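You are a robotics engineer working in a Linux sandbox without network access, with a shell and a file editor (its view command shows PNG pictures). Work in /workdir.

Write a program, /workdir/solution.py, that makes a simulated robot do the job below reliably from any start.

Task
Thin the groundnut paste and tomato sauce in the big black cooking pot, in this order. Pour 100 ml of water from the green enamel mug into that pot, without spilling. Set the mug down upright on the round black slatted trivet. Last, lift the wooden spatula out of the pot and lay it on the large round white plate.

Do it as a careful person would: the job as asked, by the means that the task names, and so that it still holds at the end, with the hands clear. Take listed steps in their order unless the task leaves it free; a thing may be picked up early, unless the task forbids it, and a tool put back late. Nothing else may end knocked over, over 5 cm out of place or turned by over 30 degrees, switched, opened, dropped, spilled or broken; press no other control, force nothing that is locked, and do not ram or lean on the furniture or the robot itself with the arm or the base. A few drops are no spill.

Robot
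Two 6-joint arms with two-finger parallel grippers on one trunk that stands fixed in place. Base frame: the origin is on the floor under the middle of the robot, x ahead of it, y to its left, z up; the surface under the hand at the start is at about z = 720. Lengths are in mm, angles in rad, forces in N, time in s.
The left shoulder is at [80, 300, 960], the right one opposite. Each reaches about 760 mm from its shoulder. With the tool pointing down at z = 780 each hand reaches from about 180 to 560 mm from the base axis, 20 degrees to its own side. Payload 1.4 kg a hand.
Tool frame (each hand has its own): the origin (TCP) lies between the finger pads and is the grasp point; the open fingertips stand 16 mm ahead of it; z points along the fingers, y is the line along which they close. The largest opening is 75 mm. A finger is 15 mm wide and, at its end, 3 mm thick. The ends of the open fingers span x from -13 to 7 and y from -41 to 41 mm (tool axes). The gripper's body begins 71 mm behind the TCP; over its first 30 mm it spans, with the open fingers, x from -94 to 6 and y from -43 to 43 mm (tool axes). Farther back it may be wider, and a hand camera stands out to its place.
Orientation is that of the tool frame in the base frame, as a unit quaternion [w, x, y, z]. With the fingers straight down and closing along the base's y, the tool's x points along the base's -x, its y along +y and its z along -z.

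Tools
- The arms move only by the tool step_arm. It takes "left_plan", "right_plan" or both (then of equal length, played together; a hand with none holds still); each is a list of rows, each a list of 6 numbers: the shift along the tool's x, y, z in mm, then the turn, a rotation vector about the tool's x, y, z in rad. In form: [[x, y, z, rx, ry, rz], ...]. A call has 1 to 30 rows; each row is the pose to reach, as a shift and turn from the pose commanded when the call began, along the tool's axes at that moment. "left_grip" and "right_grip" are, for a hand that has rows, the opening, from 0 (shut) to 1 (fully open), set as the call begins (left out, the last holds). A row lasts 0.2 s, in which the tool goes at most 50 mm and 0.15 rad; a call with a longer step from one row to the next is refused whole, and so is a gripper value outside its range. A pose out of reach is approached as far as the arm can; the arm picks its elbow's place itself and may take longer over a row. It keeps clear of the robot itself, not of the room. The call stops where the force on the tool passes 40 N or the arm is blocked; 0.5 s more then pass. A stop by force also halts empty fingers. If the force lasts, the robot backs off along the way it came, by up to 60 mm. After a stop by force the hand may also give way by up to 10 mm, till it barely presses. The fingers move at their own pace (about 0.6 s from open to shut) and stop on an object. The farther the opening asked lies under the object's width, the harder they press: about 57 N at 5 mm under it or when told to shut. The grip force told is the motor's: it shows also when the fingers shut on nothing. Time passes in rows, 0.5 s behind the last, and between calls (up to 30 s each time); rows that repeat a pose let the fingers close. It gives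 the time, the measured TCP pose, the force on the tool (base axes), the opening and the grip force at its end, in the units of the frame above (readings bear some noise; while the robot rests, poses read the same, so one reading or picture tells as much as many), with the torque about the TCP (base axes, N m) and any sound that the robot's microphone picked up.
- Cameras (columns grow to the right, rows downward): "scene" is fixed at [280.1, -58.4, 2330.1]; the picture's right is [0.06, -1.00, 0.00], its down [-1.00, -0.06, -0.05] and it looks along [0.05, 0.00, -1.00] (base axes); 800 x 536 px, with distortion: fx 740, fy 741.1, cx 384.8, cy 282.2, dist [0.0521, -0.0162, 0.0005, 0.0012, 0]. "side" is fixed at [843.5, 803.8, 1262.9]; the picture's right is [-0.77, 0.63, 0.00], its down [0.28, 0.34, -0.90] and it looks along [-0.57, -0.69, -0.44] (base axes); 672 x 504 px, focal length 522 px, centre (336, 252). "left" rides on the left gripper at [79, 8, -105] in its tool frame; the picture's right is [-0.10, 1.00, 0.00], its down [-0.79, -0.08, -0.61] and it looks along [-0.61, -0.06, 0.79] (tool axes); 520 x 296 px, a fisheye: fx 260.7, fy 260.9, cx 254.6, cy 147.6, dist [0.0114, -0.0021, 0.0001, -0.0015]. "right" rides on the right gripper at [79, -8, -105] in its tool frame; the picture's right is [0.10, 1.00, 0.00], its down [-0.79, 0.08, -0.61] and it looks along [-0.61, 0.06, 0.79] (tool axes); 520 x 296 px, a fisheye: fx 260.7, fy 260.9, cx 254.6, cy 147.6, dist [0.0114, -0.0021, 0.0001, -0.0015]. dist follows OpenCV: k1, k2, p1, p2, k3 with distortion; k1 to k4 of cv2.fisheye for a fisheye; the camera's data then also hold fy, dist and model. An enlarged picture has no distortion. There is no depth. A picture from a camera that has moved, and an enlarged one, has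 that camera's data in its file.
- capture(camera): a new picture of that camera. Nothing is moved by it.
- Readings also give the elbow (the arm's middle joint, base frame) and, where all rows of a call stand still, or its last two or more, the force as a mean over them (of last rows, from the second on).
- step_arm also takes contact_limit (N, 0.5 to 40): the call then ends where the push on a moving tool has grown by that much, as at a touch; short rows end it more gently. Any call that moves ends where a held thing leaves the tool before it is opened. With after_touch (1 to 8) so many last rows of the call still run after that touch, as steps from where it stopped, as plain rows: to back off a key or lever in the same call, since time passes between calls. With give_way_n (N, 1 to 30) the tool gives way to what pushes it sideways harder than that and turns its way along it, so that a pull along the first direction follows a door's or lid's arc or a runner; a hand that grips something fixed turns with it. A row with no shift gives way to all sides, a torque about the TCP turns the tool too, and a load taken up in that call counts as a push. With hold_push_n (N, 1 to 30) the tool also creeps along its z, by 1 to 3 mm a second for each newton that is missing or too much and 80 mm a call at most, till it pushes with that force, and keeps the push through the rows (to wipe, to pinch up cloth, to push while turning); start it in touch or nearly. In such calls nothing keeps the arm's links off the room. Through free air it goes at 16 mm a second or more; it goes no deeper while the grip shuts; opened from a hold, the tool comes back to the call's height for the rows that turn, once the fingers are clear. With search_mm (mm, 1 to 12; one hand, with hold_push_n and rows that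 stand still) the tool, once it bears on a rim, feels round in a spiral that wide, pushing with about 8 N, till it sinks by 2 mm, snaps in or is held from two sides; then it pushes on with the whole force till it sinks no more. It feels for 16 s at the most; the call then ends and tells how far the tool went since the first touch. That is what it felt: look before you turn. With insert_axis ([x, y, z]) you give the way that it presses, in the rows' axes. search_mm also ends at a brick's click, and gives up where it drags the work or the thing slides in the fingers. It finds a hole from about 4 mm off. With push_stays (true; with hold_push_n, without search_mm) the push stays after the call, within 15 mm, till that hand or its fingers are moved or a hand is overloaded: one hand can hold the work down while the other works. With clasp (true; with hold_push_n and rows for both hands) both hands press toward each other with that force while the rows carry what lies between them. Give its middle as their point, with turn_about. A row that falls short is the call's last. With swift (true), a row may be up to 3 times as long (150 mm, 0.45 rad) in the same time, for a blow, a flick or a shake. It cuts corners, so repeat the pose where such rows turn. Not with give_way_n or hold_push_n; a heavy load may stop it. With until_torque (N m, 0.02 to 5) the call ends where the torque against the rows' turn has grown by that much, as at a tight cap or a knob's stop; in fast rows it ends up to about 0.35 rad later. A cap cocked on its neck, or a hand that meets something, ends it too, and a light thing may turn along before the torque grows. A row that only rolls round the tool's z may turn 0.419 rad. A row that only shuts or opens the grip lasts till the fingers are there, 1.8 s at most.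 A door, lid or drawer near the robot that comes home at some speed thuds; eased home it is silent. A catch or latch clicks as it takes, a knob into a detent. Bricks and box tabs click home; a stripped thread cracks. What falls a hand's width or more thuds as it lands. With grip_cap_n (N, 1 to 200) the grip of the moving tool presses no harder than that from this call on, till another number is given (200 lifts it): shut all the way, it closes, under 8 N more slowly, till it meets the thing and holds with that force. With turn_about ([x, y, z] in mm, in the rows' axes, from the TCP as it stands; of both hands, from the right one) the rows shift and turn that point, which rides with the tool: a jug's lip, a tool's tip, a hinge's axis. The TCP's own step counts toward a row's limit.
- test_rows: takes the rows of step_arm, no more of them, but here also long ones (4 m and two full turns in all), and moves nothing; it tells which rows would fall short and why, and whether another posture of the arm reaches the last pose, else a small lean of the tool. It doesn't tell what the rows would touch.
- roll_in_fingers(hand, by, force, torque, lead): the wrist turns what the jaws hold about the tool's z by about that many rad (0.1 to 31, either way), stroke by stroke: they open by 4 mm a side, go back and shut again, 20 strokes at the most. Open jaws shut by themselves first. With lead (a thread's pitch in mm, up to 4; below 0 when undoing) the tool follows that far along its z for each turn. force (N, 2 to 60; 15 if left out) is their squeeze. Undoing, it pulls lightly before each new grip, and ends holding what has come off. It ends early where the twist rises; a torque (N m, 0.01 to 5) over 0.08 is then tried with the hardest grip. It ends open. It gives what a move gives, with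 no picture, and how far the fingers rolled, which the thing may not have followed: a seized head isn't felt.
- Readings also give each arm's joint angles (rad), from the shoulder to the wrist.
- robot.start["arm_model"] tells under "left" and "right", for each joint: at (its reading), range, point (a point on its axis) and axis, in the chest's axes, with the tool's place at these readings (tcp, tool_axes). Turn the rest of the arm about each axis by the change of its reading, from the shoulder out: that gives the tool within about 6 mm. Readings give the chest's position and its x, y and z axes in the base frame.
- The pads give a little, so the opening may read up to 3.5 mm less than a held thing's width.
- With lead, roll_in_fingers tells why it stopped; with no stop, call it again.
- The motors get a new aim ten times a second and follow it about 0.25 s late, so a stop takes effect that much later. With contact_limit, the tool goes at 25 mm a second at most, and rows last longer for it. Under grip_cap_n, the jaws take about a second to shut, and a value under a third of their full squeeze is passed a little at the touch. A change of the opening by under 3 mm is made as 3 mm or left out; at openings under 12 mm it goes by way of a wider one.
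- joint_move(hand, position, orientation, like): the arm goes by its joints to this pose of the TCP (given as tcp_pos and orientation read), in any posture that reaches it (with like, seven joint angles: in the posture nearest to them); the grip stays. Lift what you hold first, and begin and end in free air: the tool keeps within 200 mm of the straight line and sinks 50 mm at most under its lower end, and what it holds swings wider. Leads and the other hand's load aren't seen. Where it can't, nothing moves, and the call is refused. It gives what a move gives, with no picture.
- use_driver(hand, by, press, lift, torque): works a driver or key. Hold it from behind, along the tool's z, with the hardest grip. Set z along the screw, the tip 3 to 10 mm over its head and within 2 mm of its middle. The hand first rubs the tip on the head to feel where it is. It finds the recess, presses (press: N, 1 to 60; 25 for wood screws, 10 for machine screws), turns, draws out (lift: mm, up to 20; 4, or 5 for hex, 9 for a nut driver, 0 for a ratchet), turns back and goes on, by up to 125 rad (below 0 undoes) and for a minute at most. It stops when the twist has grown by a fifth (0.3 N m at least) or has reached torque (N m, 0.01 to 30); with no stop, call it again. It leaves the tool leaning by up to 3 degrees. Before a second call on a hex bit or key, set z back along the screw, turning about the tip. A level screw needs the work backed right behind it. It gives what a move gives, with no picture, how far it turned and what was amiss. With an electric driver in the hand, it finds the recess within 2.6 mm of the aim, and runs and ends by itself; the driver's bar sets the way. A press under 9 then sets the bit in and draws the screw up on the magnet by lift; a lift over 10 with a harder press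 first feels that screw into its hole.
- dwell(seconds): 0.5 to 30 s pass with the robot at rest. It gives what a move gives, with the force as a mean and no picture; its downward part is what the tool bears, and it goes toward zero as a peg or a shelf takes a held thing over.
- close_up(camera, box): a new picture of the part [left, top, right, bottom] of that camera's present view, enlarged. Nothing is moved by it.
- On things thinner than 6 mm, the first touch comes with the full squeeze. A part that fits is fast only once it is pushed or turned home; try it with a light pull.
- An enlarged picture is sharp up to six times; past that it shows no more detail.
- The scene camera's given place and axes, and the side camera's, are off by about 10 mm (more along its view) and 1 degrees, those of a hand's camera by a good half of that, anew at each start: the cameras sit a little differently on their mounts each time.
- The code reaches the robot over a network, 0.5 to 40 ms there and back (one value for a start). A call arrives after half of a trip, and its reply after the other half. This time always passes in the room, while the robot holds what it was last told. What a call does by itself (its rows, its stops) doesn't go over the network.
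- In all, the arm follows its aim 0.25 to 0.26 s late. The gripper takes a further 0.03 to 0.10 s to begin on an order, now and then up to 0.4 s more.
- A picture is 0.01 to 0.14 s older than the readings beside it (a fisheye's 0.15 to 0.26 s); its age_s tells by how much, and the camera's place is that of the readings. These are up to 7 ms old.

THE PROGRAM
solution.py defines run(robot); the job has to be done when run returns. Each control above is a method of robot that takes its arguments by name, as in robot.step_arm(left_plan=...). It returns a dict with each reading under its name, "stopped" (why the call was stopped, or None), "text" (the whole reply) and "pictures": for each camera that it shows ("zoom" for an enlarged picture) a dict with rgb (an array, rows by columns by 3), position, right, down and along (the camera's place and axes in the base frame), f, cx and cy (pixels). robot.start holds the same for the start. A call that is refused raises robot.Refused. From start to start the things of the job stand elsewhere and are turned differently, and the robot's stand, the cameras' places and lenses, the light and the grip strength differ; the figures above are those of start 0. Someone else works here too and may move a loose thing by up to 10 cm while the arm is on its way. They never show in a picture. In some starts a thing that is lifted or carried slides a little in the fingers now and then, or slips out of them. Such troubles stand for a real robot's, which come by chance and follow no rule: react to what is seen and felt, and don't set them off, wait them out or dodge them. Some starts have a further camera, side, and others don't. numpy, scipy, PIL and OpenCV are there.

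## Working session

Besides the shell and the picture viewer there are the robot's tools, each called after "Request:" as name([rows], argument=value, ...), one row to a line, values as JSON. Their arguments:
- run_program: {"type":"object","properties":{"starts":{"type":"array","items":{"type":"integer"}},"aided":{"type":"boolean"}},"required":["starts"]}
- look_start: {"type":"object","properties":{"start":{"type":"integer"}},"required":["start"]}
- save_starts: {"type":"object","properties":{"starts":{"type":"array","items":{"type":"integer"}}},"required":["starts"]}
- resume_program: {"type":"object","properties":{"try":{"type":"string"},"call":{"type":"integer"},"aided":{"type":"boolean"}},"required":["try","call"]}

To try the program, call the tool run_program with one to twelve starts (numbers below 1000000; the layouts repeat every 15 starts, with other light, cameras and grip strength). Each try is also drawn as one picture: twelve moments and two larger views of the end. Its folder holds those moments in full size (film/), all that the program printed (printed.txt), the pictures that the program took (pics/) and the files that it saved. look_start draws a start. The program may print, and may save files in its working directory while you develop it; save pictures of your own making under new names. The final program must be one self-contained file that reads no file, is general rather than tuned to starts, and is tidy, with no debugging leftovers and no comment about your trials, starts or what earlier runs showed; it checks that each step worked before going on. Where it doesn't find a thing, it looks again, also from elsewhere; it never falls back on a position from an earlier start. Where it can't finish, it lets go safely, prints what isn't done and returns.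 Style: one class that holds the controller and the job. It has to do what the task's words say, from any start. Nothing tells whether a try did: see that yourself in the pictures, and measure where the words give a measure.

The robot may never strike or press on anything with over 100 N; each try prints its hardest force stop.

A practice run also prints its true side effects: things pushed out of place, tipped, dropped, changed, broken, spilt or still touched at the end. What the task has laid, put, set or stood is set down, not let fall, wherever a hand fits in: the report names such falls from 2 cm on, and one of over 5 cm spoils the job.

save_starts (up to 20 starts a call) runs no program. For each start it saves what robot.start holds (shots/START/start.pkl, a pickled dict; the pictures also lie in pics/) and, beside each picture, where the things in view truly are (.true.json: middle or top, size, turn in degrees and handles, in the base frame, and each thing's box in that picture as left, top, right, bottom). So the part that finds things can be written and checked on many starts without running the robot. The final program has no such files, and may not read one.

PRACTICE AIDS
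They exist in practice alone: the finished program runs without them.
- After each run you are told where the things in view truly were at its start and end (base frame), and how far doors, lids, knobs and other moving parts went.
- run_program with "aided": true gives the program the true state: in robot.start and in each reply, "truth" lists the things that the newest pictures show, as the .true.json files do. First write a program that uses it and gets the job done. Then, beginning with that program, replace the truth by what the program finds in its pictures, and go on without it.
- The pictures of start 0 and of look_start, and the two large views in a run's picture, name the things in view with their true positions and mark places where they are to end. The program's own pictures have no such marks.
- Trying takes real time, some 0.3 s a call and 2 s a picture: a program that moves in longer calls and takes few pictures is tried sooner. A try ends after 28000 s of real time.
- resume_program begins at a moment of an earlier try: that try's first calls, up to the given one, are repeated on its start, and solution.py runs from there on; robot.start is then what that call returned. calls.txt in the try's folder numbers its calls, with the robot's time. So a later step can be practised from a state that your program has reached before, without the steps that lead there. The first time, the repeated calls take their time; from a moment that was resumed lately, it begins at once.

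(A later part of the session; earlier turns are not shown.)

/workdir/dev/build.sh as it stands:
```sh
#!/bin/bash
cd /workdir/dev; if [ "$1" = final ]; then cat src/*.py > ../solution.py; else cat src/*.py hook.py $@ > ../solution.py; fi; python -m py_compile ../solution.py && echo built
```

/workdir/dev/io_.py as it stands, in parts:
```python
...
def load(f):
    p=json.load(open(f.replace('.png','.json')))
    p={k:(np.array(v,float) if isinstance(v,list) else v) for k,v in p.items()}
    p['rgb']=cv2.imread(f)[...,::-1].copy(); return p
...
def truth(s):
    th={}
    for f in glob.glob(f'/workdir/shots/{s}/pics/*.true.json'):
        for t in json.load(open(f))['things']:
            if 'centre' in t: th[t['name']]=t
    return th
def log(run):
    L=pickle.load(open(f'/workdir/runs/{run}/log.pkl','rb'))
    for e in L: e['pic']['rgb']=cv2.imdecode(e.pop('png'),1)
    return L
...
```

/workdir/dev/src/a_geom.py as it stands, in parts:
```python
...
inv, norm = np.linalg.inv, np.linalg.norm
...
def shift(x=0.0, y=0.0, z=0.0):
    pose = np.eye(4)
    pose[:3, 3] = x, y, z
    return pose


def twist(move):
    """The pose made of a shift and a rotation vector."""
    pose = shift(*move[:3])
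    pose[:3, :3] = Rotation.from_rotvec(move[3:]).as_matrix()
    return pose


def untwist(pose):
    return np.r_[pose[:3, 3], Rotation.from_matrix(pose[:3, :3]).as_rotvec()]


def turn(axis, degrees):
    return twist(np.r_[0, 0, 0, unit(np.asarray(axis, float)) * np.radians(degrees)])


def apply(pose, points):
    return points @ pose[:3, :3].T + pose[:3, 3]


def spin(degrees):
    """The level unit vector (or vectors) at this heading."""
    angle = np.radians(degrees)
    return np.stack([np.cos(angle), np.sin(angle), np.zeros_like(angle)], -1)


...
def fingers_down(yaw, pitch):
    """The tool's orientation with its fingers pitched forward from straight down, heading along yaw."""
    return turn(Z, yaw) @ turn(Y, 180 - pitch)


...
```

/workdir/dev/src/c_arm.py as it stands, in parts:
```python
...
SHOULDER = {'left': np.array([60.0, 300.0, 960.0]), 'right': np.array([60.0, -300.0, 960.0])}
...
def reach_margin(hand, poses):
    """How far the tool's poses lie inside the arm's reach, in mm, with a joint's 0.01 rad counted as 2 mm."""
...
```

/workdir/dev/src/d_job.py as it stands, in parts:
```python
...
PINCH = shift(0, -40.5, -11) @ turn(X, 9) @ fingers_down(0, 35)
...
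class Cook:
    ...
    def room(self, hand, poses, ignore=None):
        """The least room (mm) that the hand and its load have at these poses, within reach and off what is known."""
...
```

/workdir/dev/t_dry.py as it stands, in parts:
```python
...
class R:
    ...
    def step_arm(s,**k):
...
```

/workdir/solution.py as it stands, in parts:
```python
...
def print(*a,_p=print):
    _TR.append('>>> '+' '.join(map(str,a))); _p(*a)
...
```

```bash
cd /workdir/runs; for f in 00[6789]_start*; do echo $f $(grep -E 'take_mug/grip r' $f/trace.txt | grep -oE 'o[0-9.]+ g[0-9.]+' | grep -E '^o[5-9]\.' | tr '\n' ';') '|' $(grep -E 'pour|set_mug' $f/trace.txt | grep ' r n' | grep -oE 'o[0-9.]+ g[0-9.]+' | awk 'NR%5==1' | tr '\n' ';') '| L' $(grep -E 'watch_pot/grip' $f/trace.txt | grep -oE 'g[0-9.]+ ' | head -1) $(grep -E 'take_spatula l' $f/trace.txt | grep -oE 'o[0-9.]+ g[0-9.]+ ' | head -1); done; sed -n 12,33p 009_start7/trace.txt | cut -c1-170
```

```text
006_start0 | | L
006_start3 | | L
007_start0 o6.8 g56.9;o7.3 g13.1;o6.8 g56.5; | | L
007_start1 o8.7 g3.7;o7.1 g27.5;o7.1 g27.0; | | L
007_start2 o6.7 g58.1;o6.8 g13.6;o6.5 g58.3; | | L
007_start3 o7.1 g38.3;o7.1 g38.0;o7.1 g38.1; | | L
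007_start4 o6.6 g33.2;o6.6 g32.8;o6.6 g33.3; | | L
007_start5 o8.7 g3.8;o6.8 g32.7;o6.8 g32.5; | | L
008_start0 o9.0 g6.1;o7.0 g50.5;o7.3 g55.7;o6.8 g56.8; | o42.0 g0.0;o7.0 g50.5;o6.8 g49.8;o6.8 g49.2;o6.8 g49.2;o6.8 g48.9; | L g42.2 o24.9 g51.4
008_start1 o9.0 g4.5;o6.8 g46.0;o8.4 g3.2;o6.5 g50.0; | o41.9 g0.0;o6.8 g46.0;o6.8 g46.0;o6.8 g45.5;o6.8 g45.6;o6.8 g45.6; | L g37.9 o24.8 g46.9
008_start2 o7.0 g35.6;o7.0 g35.1;o6.7 g38.4;o6.7 g37.5;o7.0 g44.7;o7.0 g45.3;o7.4 g19.1;o7.4 g19.3; | o42.0 g0.2;o19.0 g0.1;o7.0 g34.5;o6.8 g34.8;o6.8 g34.6;o6.8 g34.8;o6.8 g34.9;o41.8 g0.0;o6.7 g37.5;o6.5 g37.3;o37.6 g0.2;o41.6 g0.1;o7.0 g44.6;o7.0 g44.7; | L g38.7 o24.9 g55.0
008_start4 o6.8 g53.7;o6.5 g54.2;o6.5 g26.6;o6.5 g26.1;o7.9 g2.1;o7.3 g54.1; | o42.0 g0.1;o19.1 g0.0;o6.5 g53.9;o6.5 g53.3;o6.3 g54.2;o6.3 g54.2;o38.2 g0.1;o6.5 g26.6;o6.5 g26.3;o37.8 g0.0; | L g37.7 o24.9 g52.3
009_start11 o8.8 g4.6;o6.6 g54.9; | o6.6 g54.6;o6.6 g54.3;o6.6 g54.3;o6.6 g54.3; | L g41.9 o24.8 g58.5
009_start3 o7.5 g19.3;o7.5 g18.1; | o6.8 g13.2;o6.8 g12.8;o6.5 g12.6;o6.5 g13.1;o6.5 g13.4; | L g40.3 o24.5 g49.7
009_start5 o7.0 g59.0;o7.0 g59.0; | o6.8 g59.1;o6.8 g59.2;o6.8 g59.0;o6.8 g59.2; | L g44.4 o24.9 g57.2
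009_start6 o8.6 g2.5;o6.8 g54.8; | o6.7 g54.2;o6.7 g53.9;o6.7 g53.4;o6.7 g53.6;o37.7 g0.0; | L g38.4
009_start7 o8.6 g3.3;o6.5 g47.2; | o6.5 g46.8;o6.4 g46.4;o6.2 g46.5;o6.2 g46.8;o6.2 g46.5; | L g40.1 o25.0 g47.6
009_start9 o6.5 g33.7;o6.5 g33.9;o7.3 g41.4;o7.3 g41.1; | o0.0 g39.9;o7.3 g40.8;o7.3 g40.2;o7.3 g40.6; | L g40.0
      fit spatula 0.99 [470.2 -15.7 822.6] tilt 33.2@63 yaw 63 moved 8.7
      fit trivet 0.82 [ 506.1 -473.6  739.5] tilt 0.6@25 yaw 14 moved 256.7
8 spot/spot_mug/enlarge close_up scene mug[ 623 -237  760]y-88t0 ula[470 -35 816]y64t34
      fit mug 0.98 [ 619.9 -205.5  801.6] tilt 0.4@-65 yaw -6 moved 3.3
      handle 0.99 -89
9 t17.0 take_mug/inspect_mug/travel r n21 p[ 543.2 -209.9  912.7] F[-7.4 -2.1 -1.4] o75.0 g0.1  
10 take_mug/inspect_mug capture right mug[ 623 -237  760]y-88t0 ula[470 -35 816]y64t34
      fit mug 0.95 [ 623.9 -222.9  798.4] tilt 2.7@106 yaw 0 moved 18.1
11 take_mug/inspect_mug/enlarge close_up right mug[ 623 -237  760]y-88t0 ula[470 -35 816]y64t34
      fit mug 0.86 [ 625.1 -222.1  797.9] tilt 2.4@114 yaw 0 moved 1.5
      water 0.110 39.6
12 t18.8 take_mug/grip r n1 p[ 543.2 -209.9  912.7] F[-6.7 -1.3 -2.2] o42.0 g0.2  
13 t23.2 take_mug r n19 p[ 565.8 -224.3  833.9] F[-3.7 -0.6  0.6] o42.0 g0.0  
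14 take_mug/see_mug_near capture right mug[ 623 -237  760]y-88t0 ula[504   8 796]y66t26
      fit mug 0.86 [ 625.  -224.5  801.2] tilt 3.8@117 yaw -52 moved 4.1
15 t26.5 take_mug/steer r n10 p[ 606.3 -230.3  828.8] F[-7.6 -0.3 11.8] o42.0 g0.1  
16 take_mug/see_mug_near capture right mug[ 623 -237  760]y-88t0 ula[520   5 795]y72t25
      fit mug 0.70 [ 621.9 -221.4  800.1] tilt 3.1@135 yaw -52 moved 4.5
17 t29.6 take_mug/steer r n9 p[ 607.8 -227.8  824. ] F[-2.3  0.1 25.9] o42.0 g0.1  
18 take_mug/see_mug_near capture right mug[ 623 -237  760]y-88t0 ula[520   5 795]y72t25
      fit mug 0.69 [ 623.8 -225.5  796.8] tilt 5.9@122 yaw -52 moved 5.6
19 t32.4 take_mug/steer r n9 p[ 604.3 -231.7  819.3] F[-5.  -0.8  4.5] o41.9 g0.1 stopped in row 8 (right hand): the arm was blocked (hand on something outside); the commgrep: 006_start0/trace.txt: No such file or directory
grep: 006_start0/trace.txt: No such file or directory
grep: 006_start0/trace.txt: No such file or directory
grep: 006_start0/trace.txt: No such file or directory
grep: 006_start3/trace.txt: No such file or directory
grep: 006_start3/trace.txt: No such file or directory
grep: 006_start3/trace.txt: No such file or directory
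grep: 006_start3/trace.txt: No such file or directory
```

```bash
cd /workdir/dev; cat > mk_exp.py <<'E'
import pickle,sys,numpy as np
L=pickle.load(open('../runs/009_start9/log.pkl','rb'))
rows=np.array(L[28]['kw']['right_plan']).tolist()
src=open('src/a_geom.py').read()
src+=f'''
ROWS={rows}
np.set_printoptions(precision=1,suppress=True)
def run(robot):
    cur=np.eye(4)
    for k in range(0,14,2):
        part=[twist(np.array(r)) for r in ROWS[k:k+2]]
        r=robot.step_arm(right_plan=[untwist(inv(cur)@p).tolist() for p in part]); cur=part[-1]
        t=[t for t in robot.capture(camera='right')['truth'] if t['name']=='enamel mug']
        T=shift(*r['right_tcp_pos']); T[:3,:3]=Rotation.from_quat(np.roll(r['right_orientation'],-1)).as_matrix()
        print(k,r['t'],r['right_tcp_pos'],r['right_opening'],r['right_grip_force'],r['stopped'],[(apply(inv(T),np.array(x['centre'])),x['tilt']) for x in t])
        if r['stopped']: break
'''
open('../solution.py','w').write(src)
E
python mk_exp.py
```

```text
(no output)
```

Request:
resume_program(try="009_start9", call=27, aided=true)

```text
start 9: the program ran to its end; ended at 44 s after 6 calls; force stops 0; side effects: spilled 85 ml or g; mug green was dropped, not set down; something was spilt; picture: runs/010_start9/film.png
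truly, at the start (base frame, mm): enamel mug middle [455.0, -144.0, 760.0], turned -180.0 degrees; black cooking pot middle [480.0, 136.0, 780.0], turned 180.0 degrees; trivet top [516.0, -340.0, 738.0], turned -142.0 degrees; wooden spatula middle [420.0, 63.0, 816.0], turned 64.0 degrees; dinner plate middle [380.0, 538.0, 732.0], turned -4.0 degrees; trivet middle [516.0, -340.0, 729.0], turned -142.0 degrees; milk jug middle [615.0, 260.0, 770.0], turned -80.0 degrees; back left ring knob middle [617.0, -265.0, 767.0], turned to 0.0 degrees (shut 0.0, open 160.0); back right ring knob middle [617.0, -400.0, 767.0], turned to 0.0 degrees (shut 0.0, open 160.0); groundnut paste middle [533.0, 96.0, 743.0]; plastic jug middle [670.0, -323.0, 937.0], turned -4.0 degrees; front left ring knob middle [617.0, -155.0, 767.0], turned to 0.0 degrees (shut 0.0, open 160.0); groundnut bowl middle [625.0, 426.0, 754.0], turned 180.0 degrees; front right ring knob middle [617.0, -510.0, 767.0], turned to 0.0 degrees (shut 0.0, open 160.0); kitchen scale tare button middle [589.0, 566.0, 739.0], slid to -0.0 (shut 0.0, open 2.0); salt dish middle [735.0, 256.0, 743.0], turned 180.0 degrees
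truly, at the end (base frame, mm): enamel mug middle [452.0, -174.0, 761.0], turned -160.0 degrees; black cooking pot middle [480.0, 136.0, 780.0], turned 180.0 degrees; trivet top [516.0, -340.0, 738.0], turned -142.0 degrees; wooden spatula middle [420.0, 63.0, 816.0], turned 64.0 degrees; dinner plate middle [380.0, 538.0, 732.0], turned -4.0 degrees; front left ring knob middle [617.0, -155.0, 767.0], turned to 0.0 degrees (shut 0.0, open 160.0); back left ring knob middle [617.0, -265.0, 767.0], turned to 0.0 degrees (shut 0.0, open 160.0); plastic jug middle [670.0, -323.0, 937.0], turned -4.0 degrees; trivet middle [516.0, -340.0, 729.0], turned -142.0 degrees; groundnut bowl middle [625.0, 426.0, 754.0], turned 180.0 degrees; milk jug middle [615.0, 260.0, 770.0], turned -80.0 degrees; large burner cap middle [758.0, -199.0, 830.0], turned -180.0 degrees; back right ring knob middle [617.0, -400.0, 767.0], turned to 0.0 degrees (shut 0.0, open 160.0); kitchen scale tare button middle [589.0, 566.0, 739.0], slid to -0.0 (shut 0.0, open 2.0); groundnut paste middle [533.0, 96.0, 743.0]; mortar middle [775.0, 401.0, 765.0], turned 180.0 degrees
truly, parts that move: back left ring knob turns from 0 (shut) to 160 (open) degrees: 0 at the start, 0 to 0 on the way, 0 at the end; back right ring knob turns from 0 (shut) to 160 (open) degrees: 0 at the start, 0 to 0 on the way, 0 at the end; front left ring knob turns from 0 (shut) to 160 (open) degrees: 0 at the start, 0 to 0 on the way, 0 at the end; front right ring knob turns from 0 (shut) to 160 (open) degrees: 0 at the start, 0 to 0 on the way, 0 at the end; kitchen scale tare button slides from 0 (shut) to 2 (open) mm: -0 at the start, -0 to -0 on the way, -0 at the end
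0 41.3 [479.9, -185.4, 821.7] 6.5 34.0 None [(array([27.3, 43.1, 16.1]), 2)]
2 42.3 [479.1, -186.9, 855.6] 6.5 33.4 None [(array([26.4, 43.6, 15.8]), 2)]
4 44.0 [486.1, -183.3, 902.3] 0.0 42.9 stopped in row 2 (right hand): the held thing left the tool; the commanded pose is now the measured one [(array([110. ,   2.2,  94.4]), 5)]
```

```bash
cd /workdir/dev; cat > mk_exp.py <<'E'
import pickle,sys,numpy as np
L=pickle.load(open('../runs/009_start9/log.pkl','rb'))
rows=np.array(L[28]['kw']['right_plan']).tolist()
lift=np.array(L[22]['kw']['right_plan']).tolist()
src=open('src/a_geom.py').read()
src+=f'''
ROWS={rows}
LIFT={lift}
DEEPER={sys.argv[1]}
np.set_printoptions(precision=1,suppress=True)
def run(robot):
    def show(k,r):
        t=[t for t in robot.capture(camera='right')['truth'] if t['name']=='enamel mug']
        T=shift(*r['right_tcp_pos']); T[:3,:3]=Rotation.from_quat(np.roll(r['right_orientation'],-1)).as_matrix()
        print(k,r['t'],r['right_tcp_pos'],r['right_opening'],r['right_grip_force'],r['stopped'],[(apply(inv(T),np.array(x['centre'])),x['tilt']) for x in t])
    r=robot.start
    R=Rotation.from_quat(np.roll(r['right_orientation'],-1)).as_matrix()
    if DEEPER: robot.step_arm(right_plan=[list(R.T@[0,0,-DEEPER*f])+[0,0,0] for f in (.3,.6,1,1)])
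    for g in (22,13,0): r=robot.step_arm(right_plan=[[0]*6],right_grip=g/75)
    show('grip',r)
    r=robot.step_arm(right_plan=LIFT); show('lift',r)
    cur=np.eye(4)
    for k in range(0,14,2):
        part=[twist(np.array(r)) for r in ROWS[k:k+2]]
        r=robot.step_arm(right_plan=[untwist(inv(cur)@p).tolist() for p in part]); cur=part[-1]
        show(k,r)
        if r['stopped']: break
'''
open('../solution.py','w').write(src)
E
python mk_exp.py 11
```

```text
(no output)
```

Request:
resume_program(try="009_start9", call=18, aided=true)

```text
start 9: the program ran to its end; ended at 37 s after 15 calls; force stops 0; side effects: spilled 61 ml or g; mug green was dropped, not set down; something was spilt; picture: runs/011_start9/film.png
truly, at the start (base frame, mm): enamel mug middle [455.0, -144.0, 760.0], turned -180.0 degrees; black cooking pot middle [480.0, 136.0, 780.0], turned 180.0 degrees; trivet top [516.0, -340.0, 738.0], turned -142.0 degrees; wooden spatula middle [420.0, 63.0, 816.0], turned 64.0 degrees; dinner plate middle [380.0, 538.0, 732.0], turned -4.0 degrees; trivet middle [516.0, -340.0, 729.0], turned -142.0 degrees; milk jug middle [615.0, 260.0, 770.0], turned -80.0 degrees; back left ring knob middle [617.0, -265.0, 767.0], turned to 0.0 degrees (shut 0.0, open 160.0); back right ring knob middle [617.0, -400.0, 767.0], turned to 0.0 degrees (shut 0.0, open 160.0); groundnut paste middle [533.0, 96.0, 743.0]; plastic jug middle [670.0, -323.0, 937.0], turned -4.0 degrees; front left ring knob middle [617.0, -155.0, 767.0], turned to 0.0 degrees (shut 0.0, open 160.0); groundnut bowl middle [625.0, 426.0, 754.0], turned 180.0 degrees; front right ring knob middle [617.0, -510.0, 767.0], turned to 0.0 degrees (shut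 0.0, open 160.0); kitchen scale tare button middle [589.0, 566.0, 739.0], slid to -0.0 (shut 0.0, open 2.0); salt dish middle [735.0, 256.0, 743.0], turned 180.0 degrees
truly, at the end (base frame, mm): enamel mug middle [463.0, -164.0, 760.0], turned 141.0 degrees; black cooking pot middle [480.0, 136.0, 780.0], turned 180.0 degrees; trivet top [516.0, -340.0, 738.0], turned -142.0 degrees; wooden spatula middle [420.0, 63.0, 816.0], turned 64.0 degrees; dinner plate middle [380.0, 538.0, 732.0], turned -4.0 degrees; front left ring knob middle [617.0, -155.0, 767.0], turned to 0.0 degrees (shut 0.0, open 160.0); back left ring knob middle [617.0, -265.0, 767.0], turned to 0.0 degrees (shut 0.0, open 160.0); trivet middle [516.0, -340.0, 729.0], turned -142.0 degrees; plastic jug middle [670.0, -323.0, 937.0], turned -4.0 degrees; large burner cap middle [758.0, -199.0, 830.0], turned -180.0 degrees; back right ring knob middle [617.0, -400.0, 767.0], turned to 0.0 degrees (shut 0.0, open 160.0); groundnut paste middle [533.0, 96.0, 743.0]; front right ring knob middle [617.0, -510.0, 767.0], turned to 0.0 degrees (shut 0.0, open 160.0); small burner cap middle [751.0, -462.0, 830.0], turned 180.0 degrees; pan support middle [891.0, -195.0, 828.0], turned 180.0 degrees
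truly, parts that move: back left ring knob turns from 0 (shut) to 160 (open) degrees: 0 at the start, 0 to 0 on the way, 0 at the end; back right ring knob turns from 0 (shut) to 160 (open) degrees: 0 at the start, 0 to 0 on the way, 0 at the end; front left ring knob turns from 0 (shut) to 160 (open) degrees: 0 at the start, 0 to 0 on the way, 0 at the end; front right ring knob turns from 0 (shut) to 160 (open) degrees: 0 at the start, 0 to 0 on the way, 0 at the end; kitchen scale tare button slides from 0 (shut) to 2 (open) mm: -0 at the start, -0 to -0 on the way, -0 at the end
grip 30.8 [487.7, -181.6, 771.1] 7.3 59.1 None [(array([20.4, 43.8,  3.6]), 6)]
lift 33.1 [480.0, -184.3, 792.6] 7.3 59.2 None [(array([21.1, 43.5,  3.6]), 5)]
0 34.1 [479.1, -185.7, 810.3] 7.3 58.8 None [(array([21.3, 43.9,  3.9]), 5)]
2 35.1 [480.2, -186.0, 845.1] 7.3 59.0 None [(array([21.5, 44.3,  4.1]), 5)]
4 36.1 [481.8, -187.0, 884.3] 11.2 0.1 None [(array([75.4,  4. , 77.3]), 23)]
6 37.2 [488.3, -184.3, 896.3] 0.0 45.6 stopped in row 1 (right hand): the held thing left the tool; the commanded pose is now the measured one [(array([98.8,  9.6, 98.9]), 0)]
```

```bash
cd /workdir/dev; ./build.sh; python - <<'E'
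import pickle,numpy as np
L=pickle.load(open('../runs/009_start6/log.pkl','rb'))
for i in (82,84,87,89):
    r=L[i]['rep']; print(i,r.get('left_joint angles'),r.get('left_tcp_pos'),r.get('left_orientation')); print([l for l in r['text'].split('\n') if 'reach' in l or 'command' in l])
L=pickle.load(open('../runs/009_start11/log.pkl','rb'))
for i in (47,49,51):
    r=L[i]['rep']; print(i,r.get('right_joint angles'),r.get('right_tcp_pos')); print([l for l in r['text'].split('\n') if 'reach' in l or 'command' in l])
E
cat t_dry.py; cat dv.py; cat sh.py
```

```text
built
82 [0.374, 0.855, 0.0, 0.871, 1.361, 1.154, 1.522] [467.6, 24.9, 946.2] [-0.152, -0.527, 0.824, -0.142]
[]
84 [0.44, 1.318, 0.0, 0.29, 1.518, 1.089, 1.518] [484.2, -27.8, 875.7] [-0.194, -0.497, 0.835, -0.139]
[]
87 [0.496, 1.365, 0.0, 0.398, 1.422, 1.093, 1.531] [462.7, -49.1, 825.5] [-0.212, -0.485, 0.841, -0.108]
["left hand out of reach, approached as far as the arm can: row 7 (row 7: the arm can't take that pose from this posture; short by 6.0 mm and 0.017 rad)"]
89 [0.49, 1.377, 0.0, 0.337, 1.48, 1.093, 1.529] [462.4, -45.5, 833.6] [-0.214, -0.487, 0.84, -0.104]
['left hand out of reach, approached as far as the arm can: row 3 (row 3: joint 4 at its end (1 is at the shoulder); short by 11.0 mm and 0.0 rad)']
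47 [1.005, 0.845, 0.0, 0.911, 0.454, 2.246, -0.426] [481.1, 143.1, 1002.8]
[]
49 [0.899, 1.082, 0.0, 0.293, 0.963, 1.991, -0.243] [501.4, 130.5, 1005.4]
['right hand out of reach, approached as far as the arm can: row 7 (row 7: the arm is stretched; short by 3.0 mm and 0.035 rad)']
51 [0.899, 1.082, 0.0, 0.288, 0.963, 1.993, -0.243] [501.7, 130.5, 1007.5]
[]
# dry run of the planners with true places (no pictures)
from dv import *
import dv,traceback,io,contextlib,os
class R:
    Refused=ZeroDivisionError
    def __init__(s,n): s.start=start(n); s.P={h:tcp(s.start,h) for h in SHOULDER}; s.o={h:75 for h in SHOULDER}; s.t=0
    def step_arm(s,**k):
        for h in SHOULDER:
            if h+'_plan' in k:
                Q=[s.P[h]@twist(np.array(r)) for r in k[h+'_plan']]
                for a,b in zip([s.P[h]]+Q,Q):
                    d=untwist(inv(a)@b); assert norm(d[:3])<50 and norm(d[3:])<.15,(d,)
                m=reach_margin(h,np.array(Q)).min(); s.P[h]=Q[-1]; s.t+=.2*len(Q)+.5
                if m<3: print('   LOW',h,round(m),[f.name for f in traceback.extract_stack()[-6:-3]])
            if h+'_grip' in k: s.o[h]=max(k[h+'_grip']*75,6 if h=='right' else 24)
        r=dict(stopped=None,text='')
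        for h in SHOULDER: r[h+'_tcp_pos']=s.P[h][:3,3]; r[h+'_orientation']=np.roll(Rotation.from_matrix(s.P[h][:3,:3]).as_quat(),1); r[h+'_opening']=s.o[h]
        return r
class Dry(Cook):
    def tool(s,h):
        T=Cook.tool(s,h)
        return offset_by(T,-offset_between(T,laden(T))) if getattr(s,'holding',{}).get(h)=='mug' else T
    def look(s,c): return dict(camera=c,pose=s.tool(c)@s.mount[c] if c in s.mount else np.eye(4))
    def calibrate(s,h): s.park(h); s.mount[h]=inv(tcp(s.robot.start,h))@camera_pose(s.robot.start['pictures'][h])
    def spot(s,v,t): s.places.setdefault(t,s.T[t]); return True
    def find(s,v,t,g,*a,**k): return g
    def enlarge(s,v,p): return v
    def see_tipped_mug(s,pot,g,r): return pot,g
    def put_down(s,h,m=0): s.move(h,[shift(z=-30)@s.command[h]]); s.places[s.holding[h]]=s.tool(h)@inv(s.hold[h]); s.release(h)
    def choose(s,h,o,ignore=None,enough=28):
        t=time.time(); nm=sys._getframe(1).f_code.co_name
        try: c=Cook.choose(s,h,o,ignore,enough)
        except RuntimeError:
            print('    FAIL',[f.name for f in traceback.extract_stack()[-4:-1]])
            for x in sorted(o,key=lambda x:x[0])[:1]: print('     ',[(p[:3,3].astype(int).tolist(),round(s.room(h,p[None],ignore)),round(float(reach_margin(h,p)))) for p in x[1]])
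            raise SystemError
        r=c[0]; room=s.room(h,trace(h,r,30) if len(r)>1 else np.array(r),ignore); k=[x[0] for x in o if x[1] is r][0]
        if room<enough-8 or time.time()-t>2: print('   ',nm,'room',round(room),'cost',round(k),'%.1fs'%(time.time()-t))
        return c
    def plan_pour(s,*a):
        lip,sp=Cook.plan_pour(s,*a); s.info=((lip[:2,3]-s.places['pot'][:2,3]).round(),round(heading(lip[:,0])),sp); return lip,sp
FULL=float(os.environ.get('FULL',180)); MV=np.array(eval(os.environ.get('MV','{}')) or [0,0]); WHAT=os.environ.get('WHAT','').split(',')
dv.fit=lambda v,t,p,*a:(1,p); dv.clutter_beside=lambda v,p,h:np.maximum(0,1-abs(wrap(h))/30)+np.maximum(0,1-abs(wrap(h-110))/30)
dv.water_depth=lambda v,m:(1,MUG_FLOOR-(c.water or FULL)/4.754)
for n in (map(int,sys.argv[1:]) if sys.argv[1:] else range(15)):
    th=truth(n); r=R(n); c=Dry(r); g=lambda k,z,w:shift(*th[k]['centre'][:2]+MV*(w in WHAT),z)
    m=th['enamel mug']; c.handle=m['yaw']; pot=g('black cooking pot',838.5,'pot')
    c.T=dict(mug=shift(*-16*spin(m['yaw']))@g('enamel mug',798.5,'mug'),pot=pot,plate=g('dinner plate',744,'plate'),trivet=g('trivet',738,'trivet'),spatula=shift(pot[0,3]-60,pot[1,3]-73,816)@turn(Z,64)@turn(Y,34))
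    o=io.StringIO()
    with contextlib.redirect_stdout(o),contextlib.suppress(SystemError): c.run()
    L=[l for l in o.getvalue().split('\n') if l.startswith(('  ','Trou','Not'))]
    if L or os.environ.get('V'): print('layout',n,'t',round(r.t),'pour',getattr(c,'info',None),*['\n'+l for l in L[:6]])
from scipy.optimize import least_squares
import sys,time,pickle,glob,json
from io_ import *
for _f in sorted(glob.glob('/workdir/dev/src/*.py')): exec(compile(open(_f).read(),_f,'exec'))
np.set_printoptions(precision=2,suppress=True,linewidth=170)
def V(p): return make_view(p,camera_pose(p))
def overlay(v,items,scale=1,gamma=1):
    im=(255*(v['rgb']/255)**gamma).astype(np.uint8)
    if scale!=1: im=cv2.resize(im,None,fx=scale,fy=scale,interpolation=cv2.INTER_CUBIC)
    im=np.ascontiguousarray(im)
    for o,T,*col in items:
        if isinstance(o,str): o=OUTLINES[o][0]
        pts=apply(T,o(inv(T)[:3]@v['pose'][:,3])[0]) if callable(o) else apply(T,o)
        for u,w in (project(v,pts)+.5)*scale-.5:
            if abs(u)<1e4 and abs(w)<1e4: cv2.circle(im,(int(u*16),int(w*16)),12,col[0] if col else (255,0,255),-1,cv2.LINE_AA,4)
    return im
def tcp(r,h):
    q=r[h+'_orientation']; T=shift(*r[h+'_tcp_pos']); T[:3,:3]=Rotation.from_quat([q[1],q[2],q[3],q[0]]).as_matrix(); return T

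def strip(v,T,R,bead,span):
    T=facing(T,heading(T[:3,3]-v['pose'][:3,3])); eye=inv(T)[:3]@v['pose'][:,3]
    out=spin(np.arange(-180,180,.25)); side=unit(np.cross(np.cross(Z,out),eye-R*out))
    g=R*out+np.linspace(-span,span,100)[:,None,None]*side
    im=np.nan_to_num(sample(v['rgb'],project(v,apply(T,g)))); im=255*(im/255)**.7
    for o in(-bead,bead): im[int((o+span)*49.5/span+.5),::6]=(255,0,0)
    return im

def LOG(run):
    return pickle.load(open(f'/workdir/runs/{run}/log.pkl','rb'))
def pic(e):
    c,p=next(iter(e['rep']['pictures'].items())); p=dict(p); p['rgb']=cv2.imdecode(p.pop('png'),1); return c,p
def EV(e):
    "the view as the program had it"
    c,p=pic(e); v=make_view(p,e['fits'][0][3] if e['fits'] else camera_pose(p)); v['camera']=e['kw'].get('camera'); return v
def EO(e,scale=2,gamma=.8):
    v=EV(e); return overlay(v,[(f[0],f[2]) for f in e['fits']],scale if v['rgb'].shape[1]<600 else 1,gamma)
def tru(e,n):
    for t in e['rep'].get('truth') or []:
        if t['name']==n and 'centre' in t: return t
# sh.py cols w run:idx,idx|run:pattern ...
from dv import *
import re,os
ims=[];labs=[]
if os.path.exists('/workdir/view/a.png'): os.remove('/workdir/view/a.png')
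for a in sys.argv[3:]:
    r,ii=a.split(':'); L=LOG(r)
    I=list(map(int,ii.split(','))) if ii[0].isdigit() else [i for i,e in enumerate(L) if e['rep']['pictures'] and re.search(ii,e['who']+' '+e['name']+' '+str(e['kw'].get('camera')))]
    for i in I:
        if L[i]['rep']['pictures']: ims.append(EO(L[i])); labs.append(f"{r[-8:]}:{i} "+' '.join('%.2f'%f[1] for f in L[i]['fits']))
montage('a.png',ims,int(sys.argv[1]),int(sys.argv[2]),labs)
```

```bash
cd /workdir/dev; cat > t_tab.py <<'E'
from dv import *
class C(Cook):
    def __init__(s): s.holding=dict.fromkeys(SHOULDER); s.places={}
c=C()
pot=shift(530,18,838.5); sp=shift(470,-55,816)@turn(Z,64)@turn(Y,34); c.places=dict(pot=pot,spatula=sp)
for along in (-5,20):
  print('along',along)
  for pitch in (-8,0,8,16,24,32):
    print(pitch,[ (round(float(reach_margin('left',sp@h@shift(z=-52)))),round(float(reach_margin('left',sp@h))),round(c.room('left',(sp@h)[None],'spatula'))) for h in [shift(along,0,3)@turn(X,r)@fingers_down(0,pitch) for r in (0,12,24,36,-12,-24,-36)]])
print('layout 7')
pot=shift(528.7,56.3,838.5); c.places=dict(pot=pot,spatula=shift(470,-16,822)@turn(Z,63)@turn(Y,33)); mug=shift(625,-222,798)
for yaw in range(-64,70,8):
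    t=mug@turn(Z,yaw)@PINCH; R=np.array([t@shift(z=-55),t,shift(z=60)@t])
    print(yaw,reach_margin('right',R).round(),[round(c.room('right',r[None])) for r in R])
E
python t_tab.py; grep -A24 'take_spatula/travel' ../runs/009_start7/trace.txt | cut -c1-170 | head -30;  grep  'handle' ../runs/009_start7/trace.txt; grep -A12 'inspect_mug/enlarge' ../runs/009_start7/trace.txt | sed -n 14,27p | cut -c1-150
```

```text
along -5
-8 [(3, 22, 15), (-119, -83, -83), (-230, -180, -180), (-329, -266, -266), (85, 67, 5), (53, 36, -11), (22, 10, -31)]
0 [(4, 22, 22), (-119, -83, -83), (-231, -181, -181), (-332, -268, -268), (77, 63, 20), (47, 35, 8), (19, 11, -11)]
8 [(0, 18, 18), (-121, -85, -85), (-233, -182, -182), (-334, -270, -270), (68, 58, 18), (40, 32, 5), (14, 8, -5)]
16 [(-7, 12, 12), (-125, -89, -89), (-235, -184, -184), (-335, -270, -270), (58, 52, 16), (32, 27, 2), (6, 3, -9)]
24 [(-19, 2, 2), (-132, -94, -94), (-238, -186, -186), (-334, -270, -270), (48, 45, 14), (21, 20, 0), (-4, -4, -14)]
32 [(-34, -10, -10), (-140, -101, -101), (-240, -188, -188), (-332, -269, -269), (37, 37, 12), (10, 11, -2), (-17, -13, -17)]
along 20
-8 [(-2, 17, -10), (-123, -88, -88), (-234, -183, -183), (-331, -268, -268), (97, 78, -18), (64, 46, -32), (32, 18, -49)]
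0 [(3, 20, 15), (-120, -84, -84), (-232, -181, -181), (-332, -268, -268), (87, 73, 6), (57, 44, -9), (28, 19, -26)]
8 [(3, 20, 20), (-118, -83, -83), (-231, -180, -180), (-331, -268, -268), (77, 67, 27), (49, 41, 14), (22, 16, -5)]
16 [(-2, 17, 17), (-119, -84, -84), (-230, -179, -179), (-329, -266, -266), (67, 61, 24), (40, 35, 13), (14, 11, 3)]
24 [(-9, 10, 10), (-123, -87, -87), (-229, -179, -179), (-326, -264, -264), (57, 54, 21), (30, 28, 9), (4, 4, 0)]
32 [(-21, 1, 1), (-128, -91, -91), (-229, -179, -179), (-321, -260, -260), (45, 45, 18), (18, 20, 5), (-9, -5, -5)]
layout 7
-64 [135. 129. 107.] [3, -1, 26]
-56 [168. 152. 129.] [13, 16, 36]
-48 [194. 168. 146.] [19, 34, 49]
-40 [212. 178. 156.] [24, 54, 51]
-32 [222. 182. 160.] [35, 74, 57]
-24 [225. 180. 158.] [50, 94, 68]
-16 [220. 172. 151.] [71, 107, 83]
-8 [208. 159. 138.] [94, 116, 101]
0 [189. 141. 121.] [118, 118, 121]
8 [164. 119.  99.] [134, 119, 99]
16 [135.  94.  74.] [135, 94, 74]
24 [100.  65.  46.] [100, 65, 46]
32 [62. 34. 15.] [62, 34, 15]
40 [ 21.   1. -19.] [21, 1, -19]
48 [-23. -34. -53.] [-23, -34, -53]
56 [-67. -70. -89.] [-67, -70, -89]
64 [-112. -106. -125.] [-112, -106, -125]
99 t159.4 lay_spatula/take_spatula/travel l n30 p[514.7  83.6 932.3] F[-6.7  0.8 -1.7] o75.0 g0.0  
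100 lay_spatula/take_spatula/see_spatula capture left mug[ 508 -515  778]y-66t0 ula[520   4 796]y70t25
      fit spatula 0.97 [525.4   6.7 794.9] tilt 27.3@75 yaw 66 moved 27.1
101 t163.7 lay_spatula/take_spatula/steer l n12 p[523.6  23.8 851.5] F[-6.5  2.1 -0.5] o75.0 g0.0  
102 lay_spatula/take_spatula/see_spatula capture left mug[ 508 -515  778]y-66t0 ula[520   4 796]y70t25
      fit spatula 0.90 [520.4   3.1 793.2] tilt 25.3@79 yaw 67 moved 6.4
103 t166.1 lay_spatula/take_spatula/grip l n1 p[523.8  23.8 851.4] F[-4.4  2.3 -0.1] o56.0 g0.0  
104 t168.2 lay_spatula/take_spatula/steer l n8 p[522.7   1.4 803.5] F[-1.   1.7  1.1] o56.0 g0.0  
105 lay_spatula/take_spatula/see_spatula capture left mug[ 508 -515  778]y-66t0 ula[520   4 796]y70t25
      fit spatula 0.78 [518.3   0.9 795.6] tilt 25.2@75 yaw 67 moved 3.9
106 t170.6 lay_spatula/take_spatula/steer l n5 p[515.5  -1.9 797.1] F[-6.7  3.6  1.1] o56.0 g0.1  
107 lay_spatula/take_spatula/see_spatula capture left mug[ 508 -515  778]y-66t0 ula[520   4 796]y70t25
      fit spatula 0.75 [518.1   0.9 796.6] tilt 25.5@73 yaw 67 moved 1.0
108 t172.7 lay_spatula/take_spatula/steer l n4 p[516.1  -1.8 799. ] F[-3.6  1.6  0.8] o56.0 g0.0  
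109 lay_spatula/take_spatula/see_spatula capture left mug[ 508 -515  778]y-66t0 ula[520   4 796]y70t25
      fit spatula 0.76 [518.8   1.2 796.6] tilt 25.4@74 yaw 67 moved 0.8
110 t176.7 lay_spatula/take_spatula/grip l n1 p[516.   -2.3 800.5] F[-3.5  1.9  1. ] o25.7 g5.7  
111 t177.9 lay_spatula/take_spatula/grip l n1 p[516.2  -2.  800.5] F[-3.4  2.2  0.9] o25.0 g47.9  
112 t180.1 lay_spatula/take_spatula l n8 p[510.6  -0.4 826.4] F[-0.2  0.4 -2.9] o25.0 g47.6  
113 t185.8 lay_spatula/sight_plate l n26 p[433.1 367.8 883.7] F[ 3.2  0.8 -0.2] o25.0 g47.8  
114 lay_spatula/sight_plate capture left mug[ 508 -515  778]y-66t0 ula[435 368 881]y72t3
      fit plate 0.92 [435.8 361.3 744.3] tilt 1.5@-101 yaw 0 moved 12.8
115 t188.6 lay_spatula/steer l n10 p[435.2 358.5 785. ] F[0.5 0.9 0.9] o25.0 g46.9  
116 lay_spatula/check_unmoved capture left mug[ 508 -515  778]y-66t0 ula[437 360 783]y73t0
      fit plate 0.78 [434.6 357.3 744.4] tilt 1.7@-104 yaw 0 moved 4.2
      handle 0.99 -89
      handle 0.98 -85
      handle 0.95 -71
--
28 take_mug/inspect_mug/enlarge close_up right mug[ 618 -240  760]y-85t0 ula[517   6 796]y69t25
      fit mug 0.81 [ 620.3 -227.9  798.5] tilt 2.4@116 yaw 0 moved 1.0
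      water 0.112 39.6
29 t50.5 take_mug/grip r n1 p[ 537.2 -210.2  898.9] F[-6.9 -0.8 -1.2] o42.0 g0.1  
30 t54.7 take_mug r n18 p[ 557.4 -238.9  824.9] F[-4.9 -0.1  0.6] o42.0 g0.1  
31 take_mug/see_mug_near capture right mug[ 618 -240  760]y-85t0 ula[517   6 796]y69t25
      fit mug 0.87 [ 619.9 -227.9  800.6] tilt 3.8@119 yaw -49 moved 2.1
32 t56.9 take_mug/steer r n5 p[ 563.9 -234.7  828.7] F[-5.3 -1.3 -1. ] o42.0 g0.0  
33 take_mug/see_mug_near capture right mug[ 618 -240  760]y-85t0 ula[518   6 797]y69t26
      fit mug 0.83 [ 619.1 -226.5  800.8] tilt 3.6@118 yaw -49 moved 1.6
34 t60.0 take_mug/steer r n9 p[ 589.8 -254.5  796.8] F[-6.4 -1.6  1.4] o42.0 g0.1  
35 take_mug/see_mug_near capture right mug[ 618 -240  760]y-85t0 ula[520   4 796]y70t25
      fit mug 0.75 [ 618.3 -225.1  799.2] tilt 3.6@117 yaw -49 moved 2.3
```

```bash
cd /workdir/dev; cat io_.py | head -40; python - <<'E'
from dv import *
for n in range(15):
    th=truth(n); g=lambda k:np.array(th[k]['centre'][:2]).round().astype(int) if k in th else None
    m=th['enamel mug']; mc=(np.array(m['centre'])-16*spin(m['yaw']))[:2].round().astype(int)
    print(n,'pot',g('black cooking pot'),'mug',mc,round(m['yaw']),'d',round(norm(mc-g('black cooking pot'))),'triv',g('trivet'),'plate',g('dinner plate'),'jug',g('plastic jug'),'milk',g('milk jug'))
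print({k:(v.get('size'),v.get('centre')) for k,v in truth(0).items() if k in('black cooking pot','plastic jug','enamel mug','wooden spatula','milk jug')})
E
```

```text
import json,pickle,glob,cv2,numpy as np
def load(f):
    p=json.load(open(f.replace('.png','.json')))
    p={k:(np.array(v,float) if isinstance(v,list) else v) for k,v in p.items()}
    p['rgb']=cv2.imread(f)[...,::-1].copy(); return p
def start(s): return pickle.load(open(f'/workdir/shots/{s}/start.pkl','rb'))
def truth(s):
    th={}
    for f in glob.glob(f'/workdir/shots/{s}/pics/*.true.json'):
        for t in json.load(open(f))['things']:
            if 'centre' in t: th[t['name']]=t
    return th
def log(run):
    L=pickle.load(open(f'/workdir/runs/{run}/log.pkl','rb'))
    for e in L: e['pic']['rgb']=cv2.imdecode(e.pop('png'),1)
    return L
def tagged(run): return {e['tag']:e for e in log(run)}
def tr(e,n):
    for t in e['truth'] or []:
        if t['name']==n and 'centre' in t: return t
def montage(out,ims,cols,w,labs=None):
    r=[]
    for k,i in enumerate(ims):
        if i.ndim==2: i=np.dstack([i]*3)
        i=np.ascontiguousarray(i.astype(np.uint8)); s=w/i.shape[1]
        i=cv2.resize(i,(w,int(i.shape[0]*s)),interpolation=cv2.INTER_AREA if s<1 else cv2.INTER_CUBIC)
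        if labs: cv2.putText(i,str(labs[k]),(3,14),0,0.5,(255,255,0),1)
        r.append(i)
    rows=[]
    for k in range(0,len(r),cols):
        q=r[k:k+cols]; h=max(i.shape[0] for i in q)
        rows.append(np.hstack([np.pad(i,((0,h-i.shape[0]),(0,0),(0,0))) for i in q]+[np.zeros((h,w,3),np.uint8)]*(cols-len(q))))
    cv2.imwrite('/workdir/view/'+out,np.vstack(rows)[...,::-1])
0 pot [480  18] mug [ 446 -283] 17 d 303 triv [ 341 -513] plate [366 333] jug [ 670 -423] milk [615 143]
1 pot [480 101] mug [ 430 -268] 174 d 372 triv [ 352 -481] plate [410 401] jug [ 670 -423] milk [615 226]
2 pot [480 187] mug [ 445 -107] -170 d 296 triv [ 380 -336] plate [410 487] jug [ 670 -323] milk [615 312]
3 pot [430  16] mug [ 421 -264] -180 d 280 triv [ 460 -508] plate [336 423] jug [ 620 -423] milk [565 141]
4 pot [480 148] mug [ 466 -127] -172 d 275 triv [ 369 -327] plate [410 448] jug [ 670 -373] milk [615 273]
5 pot [430 136] mug [ 335 -202] 56 d 351 triv [ 462 -429] plate [360 436] jug [ 620 -373] milk [565 261]
6 pot [530  18] mug [ 560 -282] 157 d 301 triv [ 439 -518] plate [415 375] jug [ 720 -423] milk [665 143]
7 pot [530  38] mug [ 622 -221] -88 d 275 triv [ 512 -491] plate [434 353] jug [ 720 -423] milk [665 163]
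8 pot [489 110] mug [ 591 -178] 174 d 306 triv [ 408 -400] plate [419 410] jug [ 720 -373] milk [624 235]
9 pot [480 136] mug [ 471 -144] -180 d 280 triv [ 516 -340] plate [380 538] jug [ 670 -323] milk [615 260]
10 pot [480 114] mug [ 364 -254] 114 d 386 triv [ 395 -436] plate [378 451] jug [ 670 -423] milk [615 239]
11 pot [480 204] mug [488 -88] 168 d 292 triv [ 409 -335] plate [410 504] jug [ 670 -323] milk [615 329]
12 pot [480 121] mug [ 412 -179] -176 d 308 triv [ 515 -385] plate [379 429] jug [ 670 -323] milk [615 246]
13 pot [480  35] mug [ 517 -254] 9 d 291 triv [ 461 -438] plate [410 335] jug [ 670 -423] milk [615 160]
14 pot [480 118] mug [ 558 -156] -173 d 285 triv [ 441 -353] plate [376 463] jug [ 670 -323] milk [615 243]
{'enamel mug': ([118.0, 86.0, 80.0], [461.0, -278.0, 760.0]), 'black cooking pot': ([362.0, 286.0, 120.0], [480.0, 18.0, 780.0]), 'wooden spatula': ([330.0, 67.0, 8.0], [420.0, -55.0, 816.0]), 'milk jug': ([115.0, 75.0, 100.0], [615.0, 143.0, 770.0]), 'plastic jug': ([192.0, 124.0, 212.0], [670.0, -423.0, 937.0])}
```

```bash
cd /workdir/dev; python sh.py 3 520 009_start3:14,16,18,20,79 009_start9:99 009_start7:14,16,18
```

```text
(no output)
```

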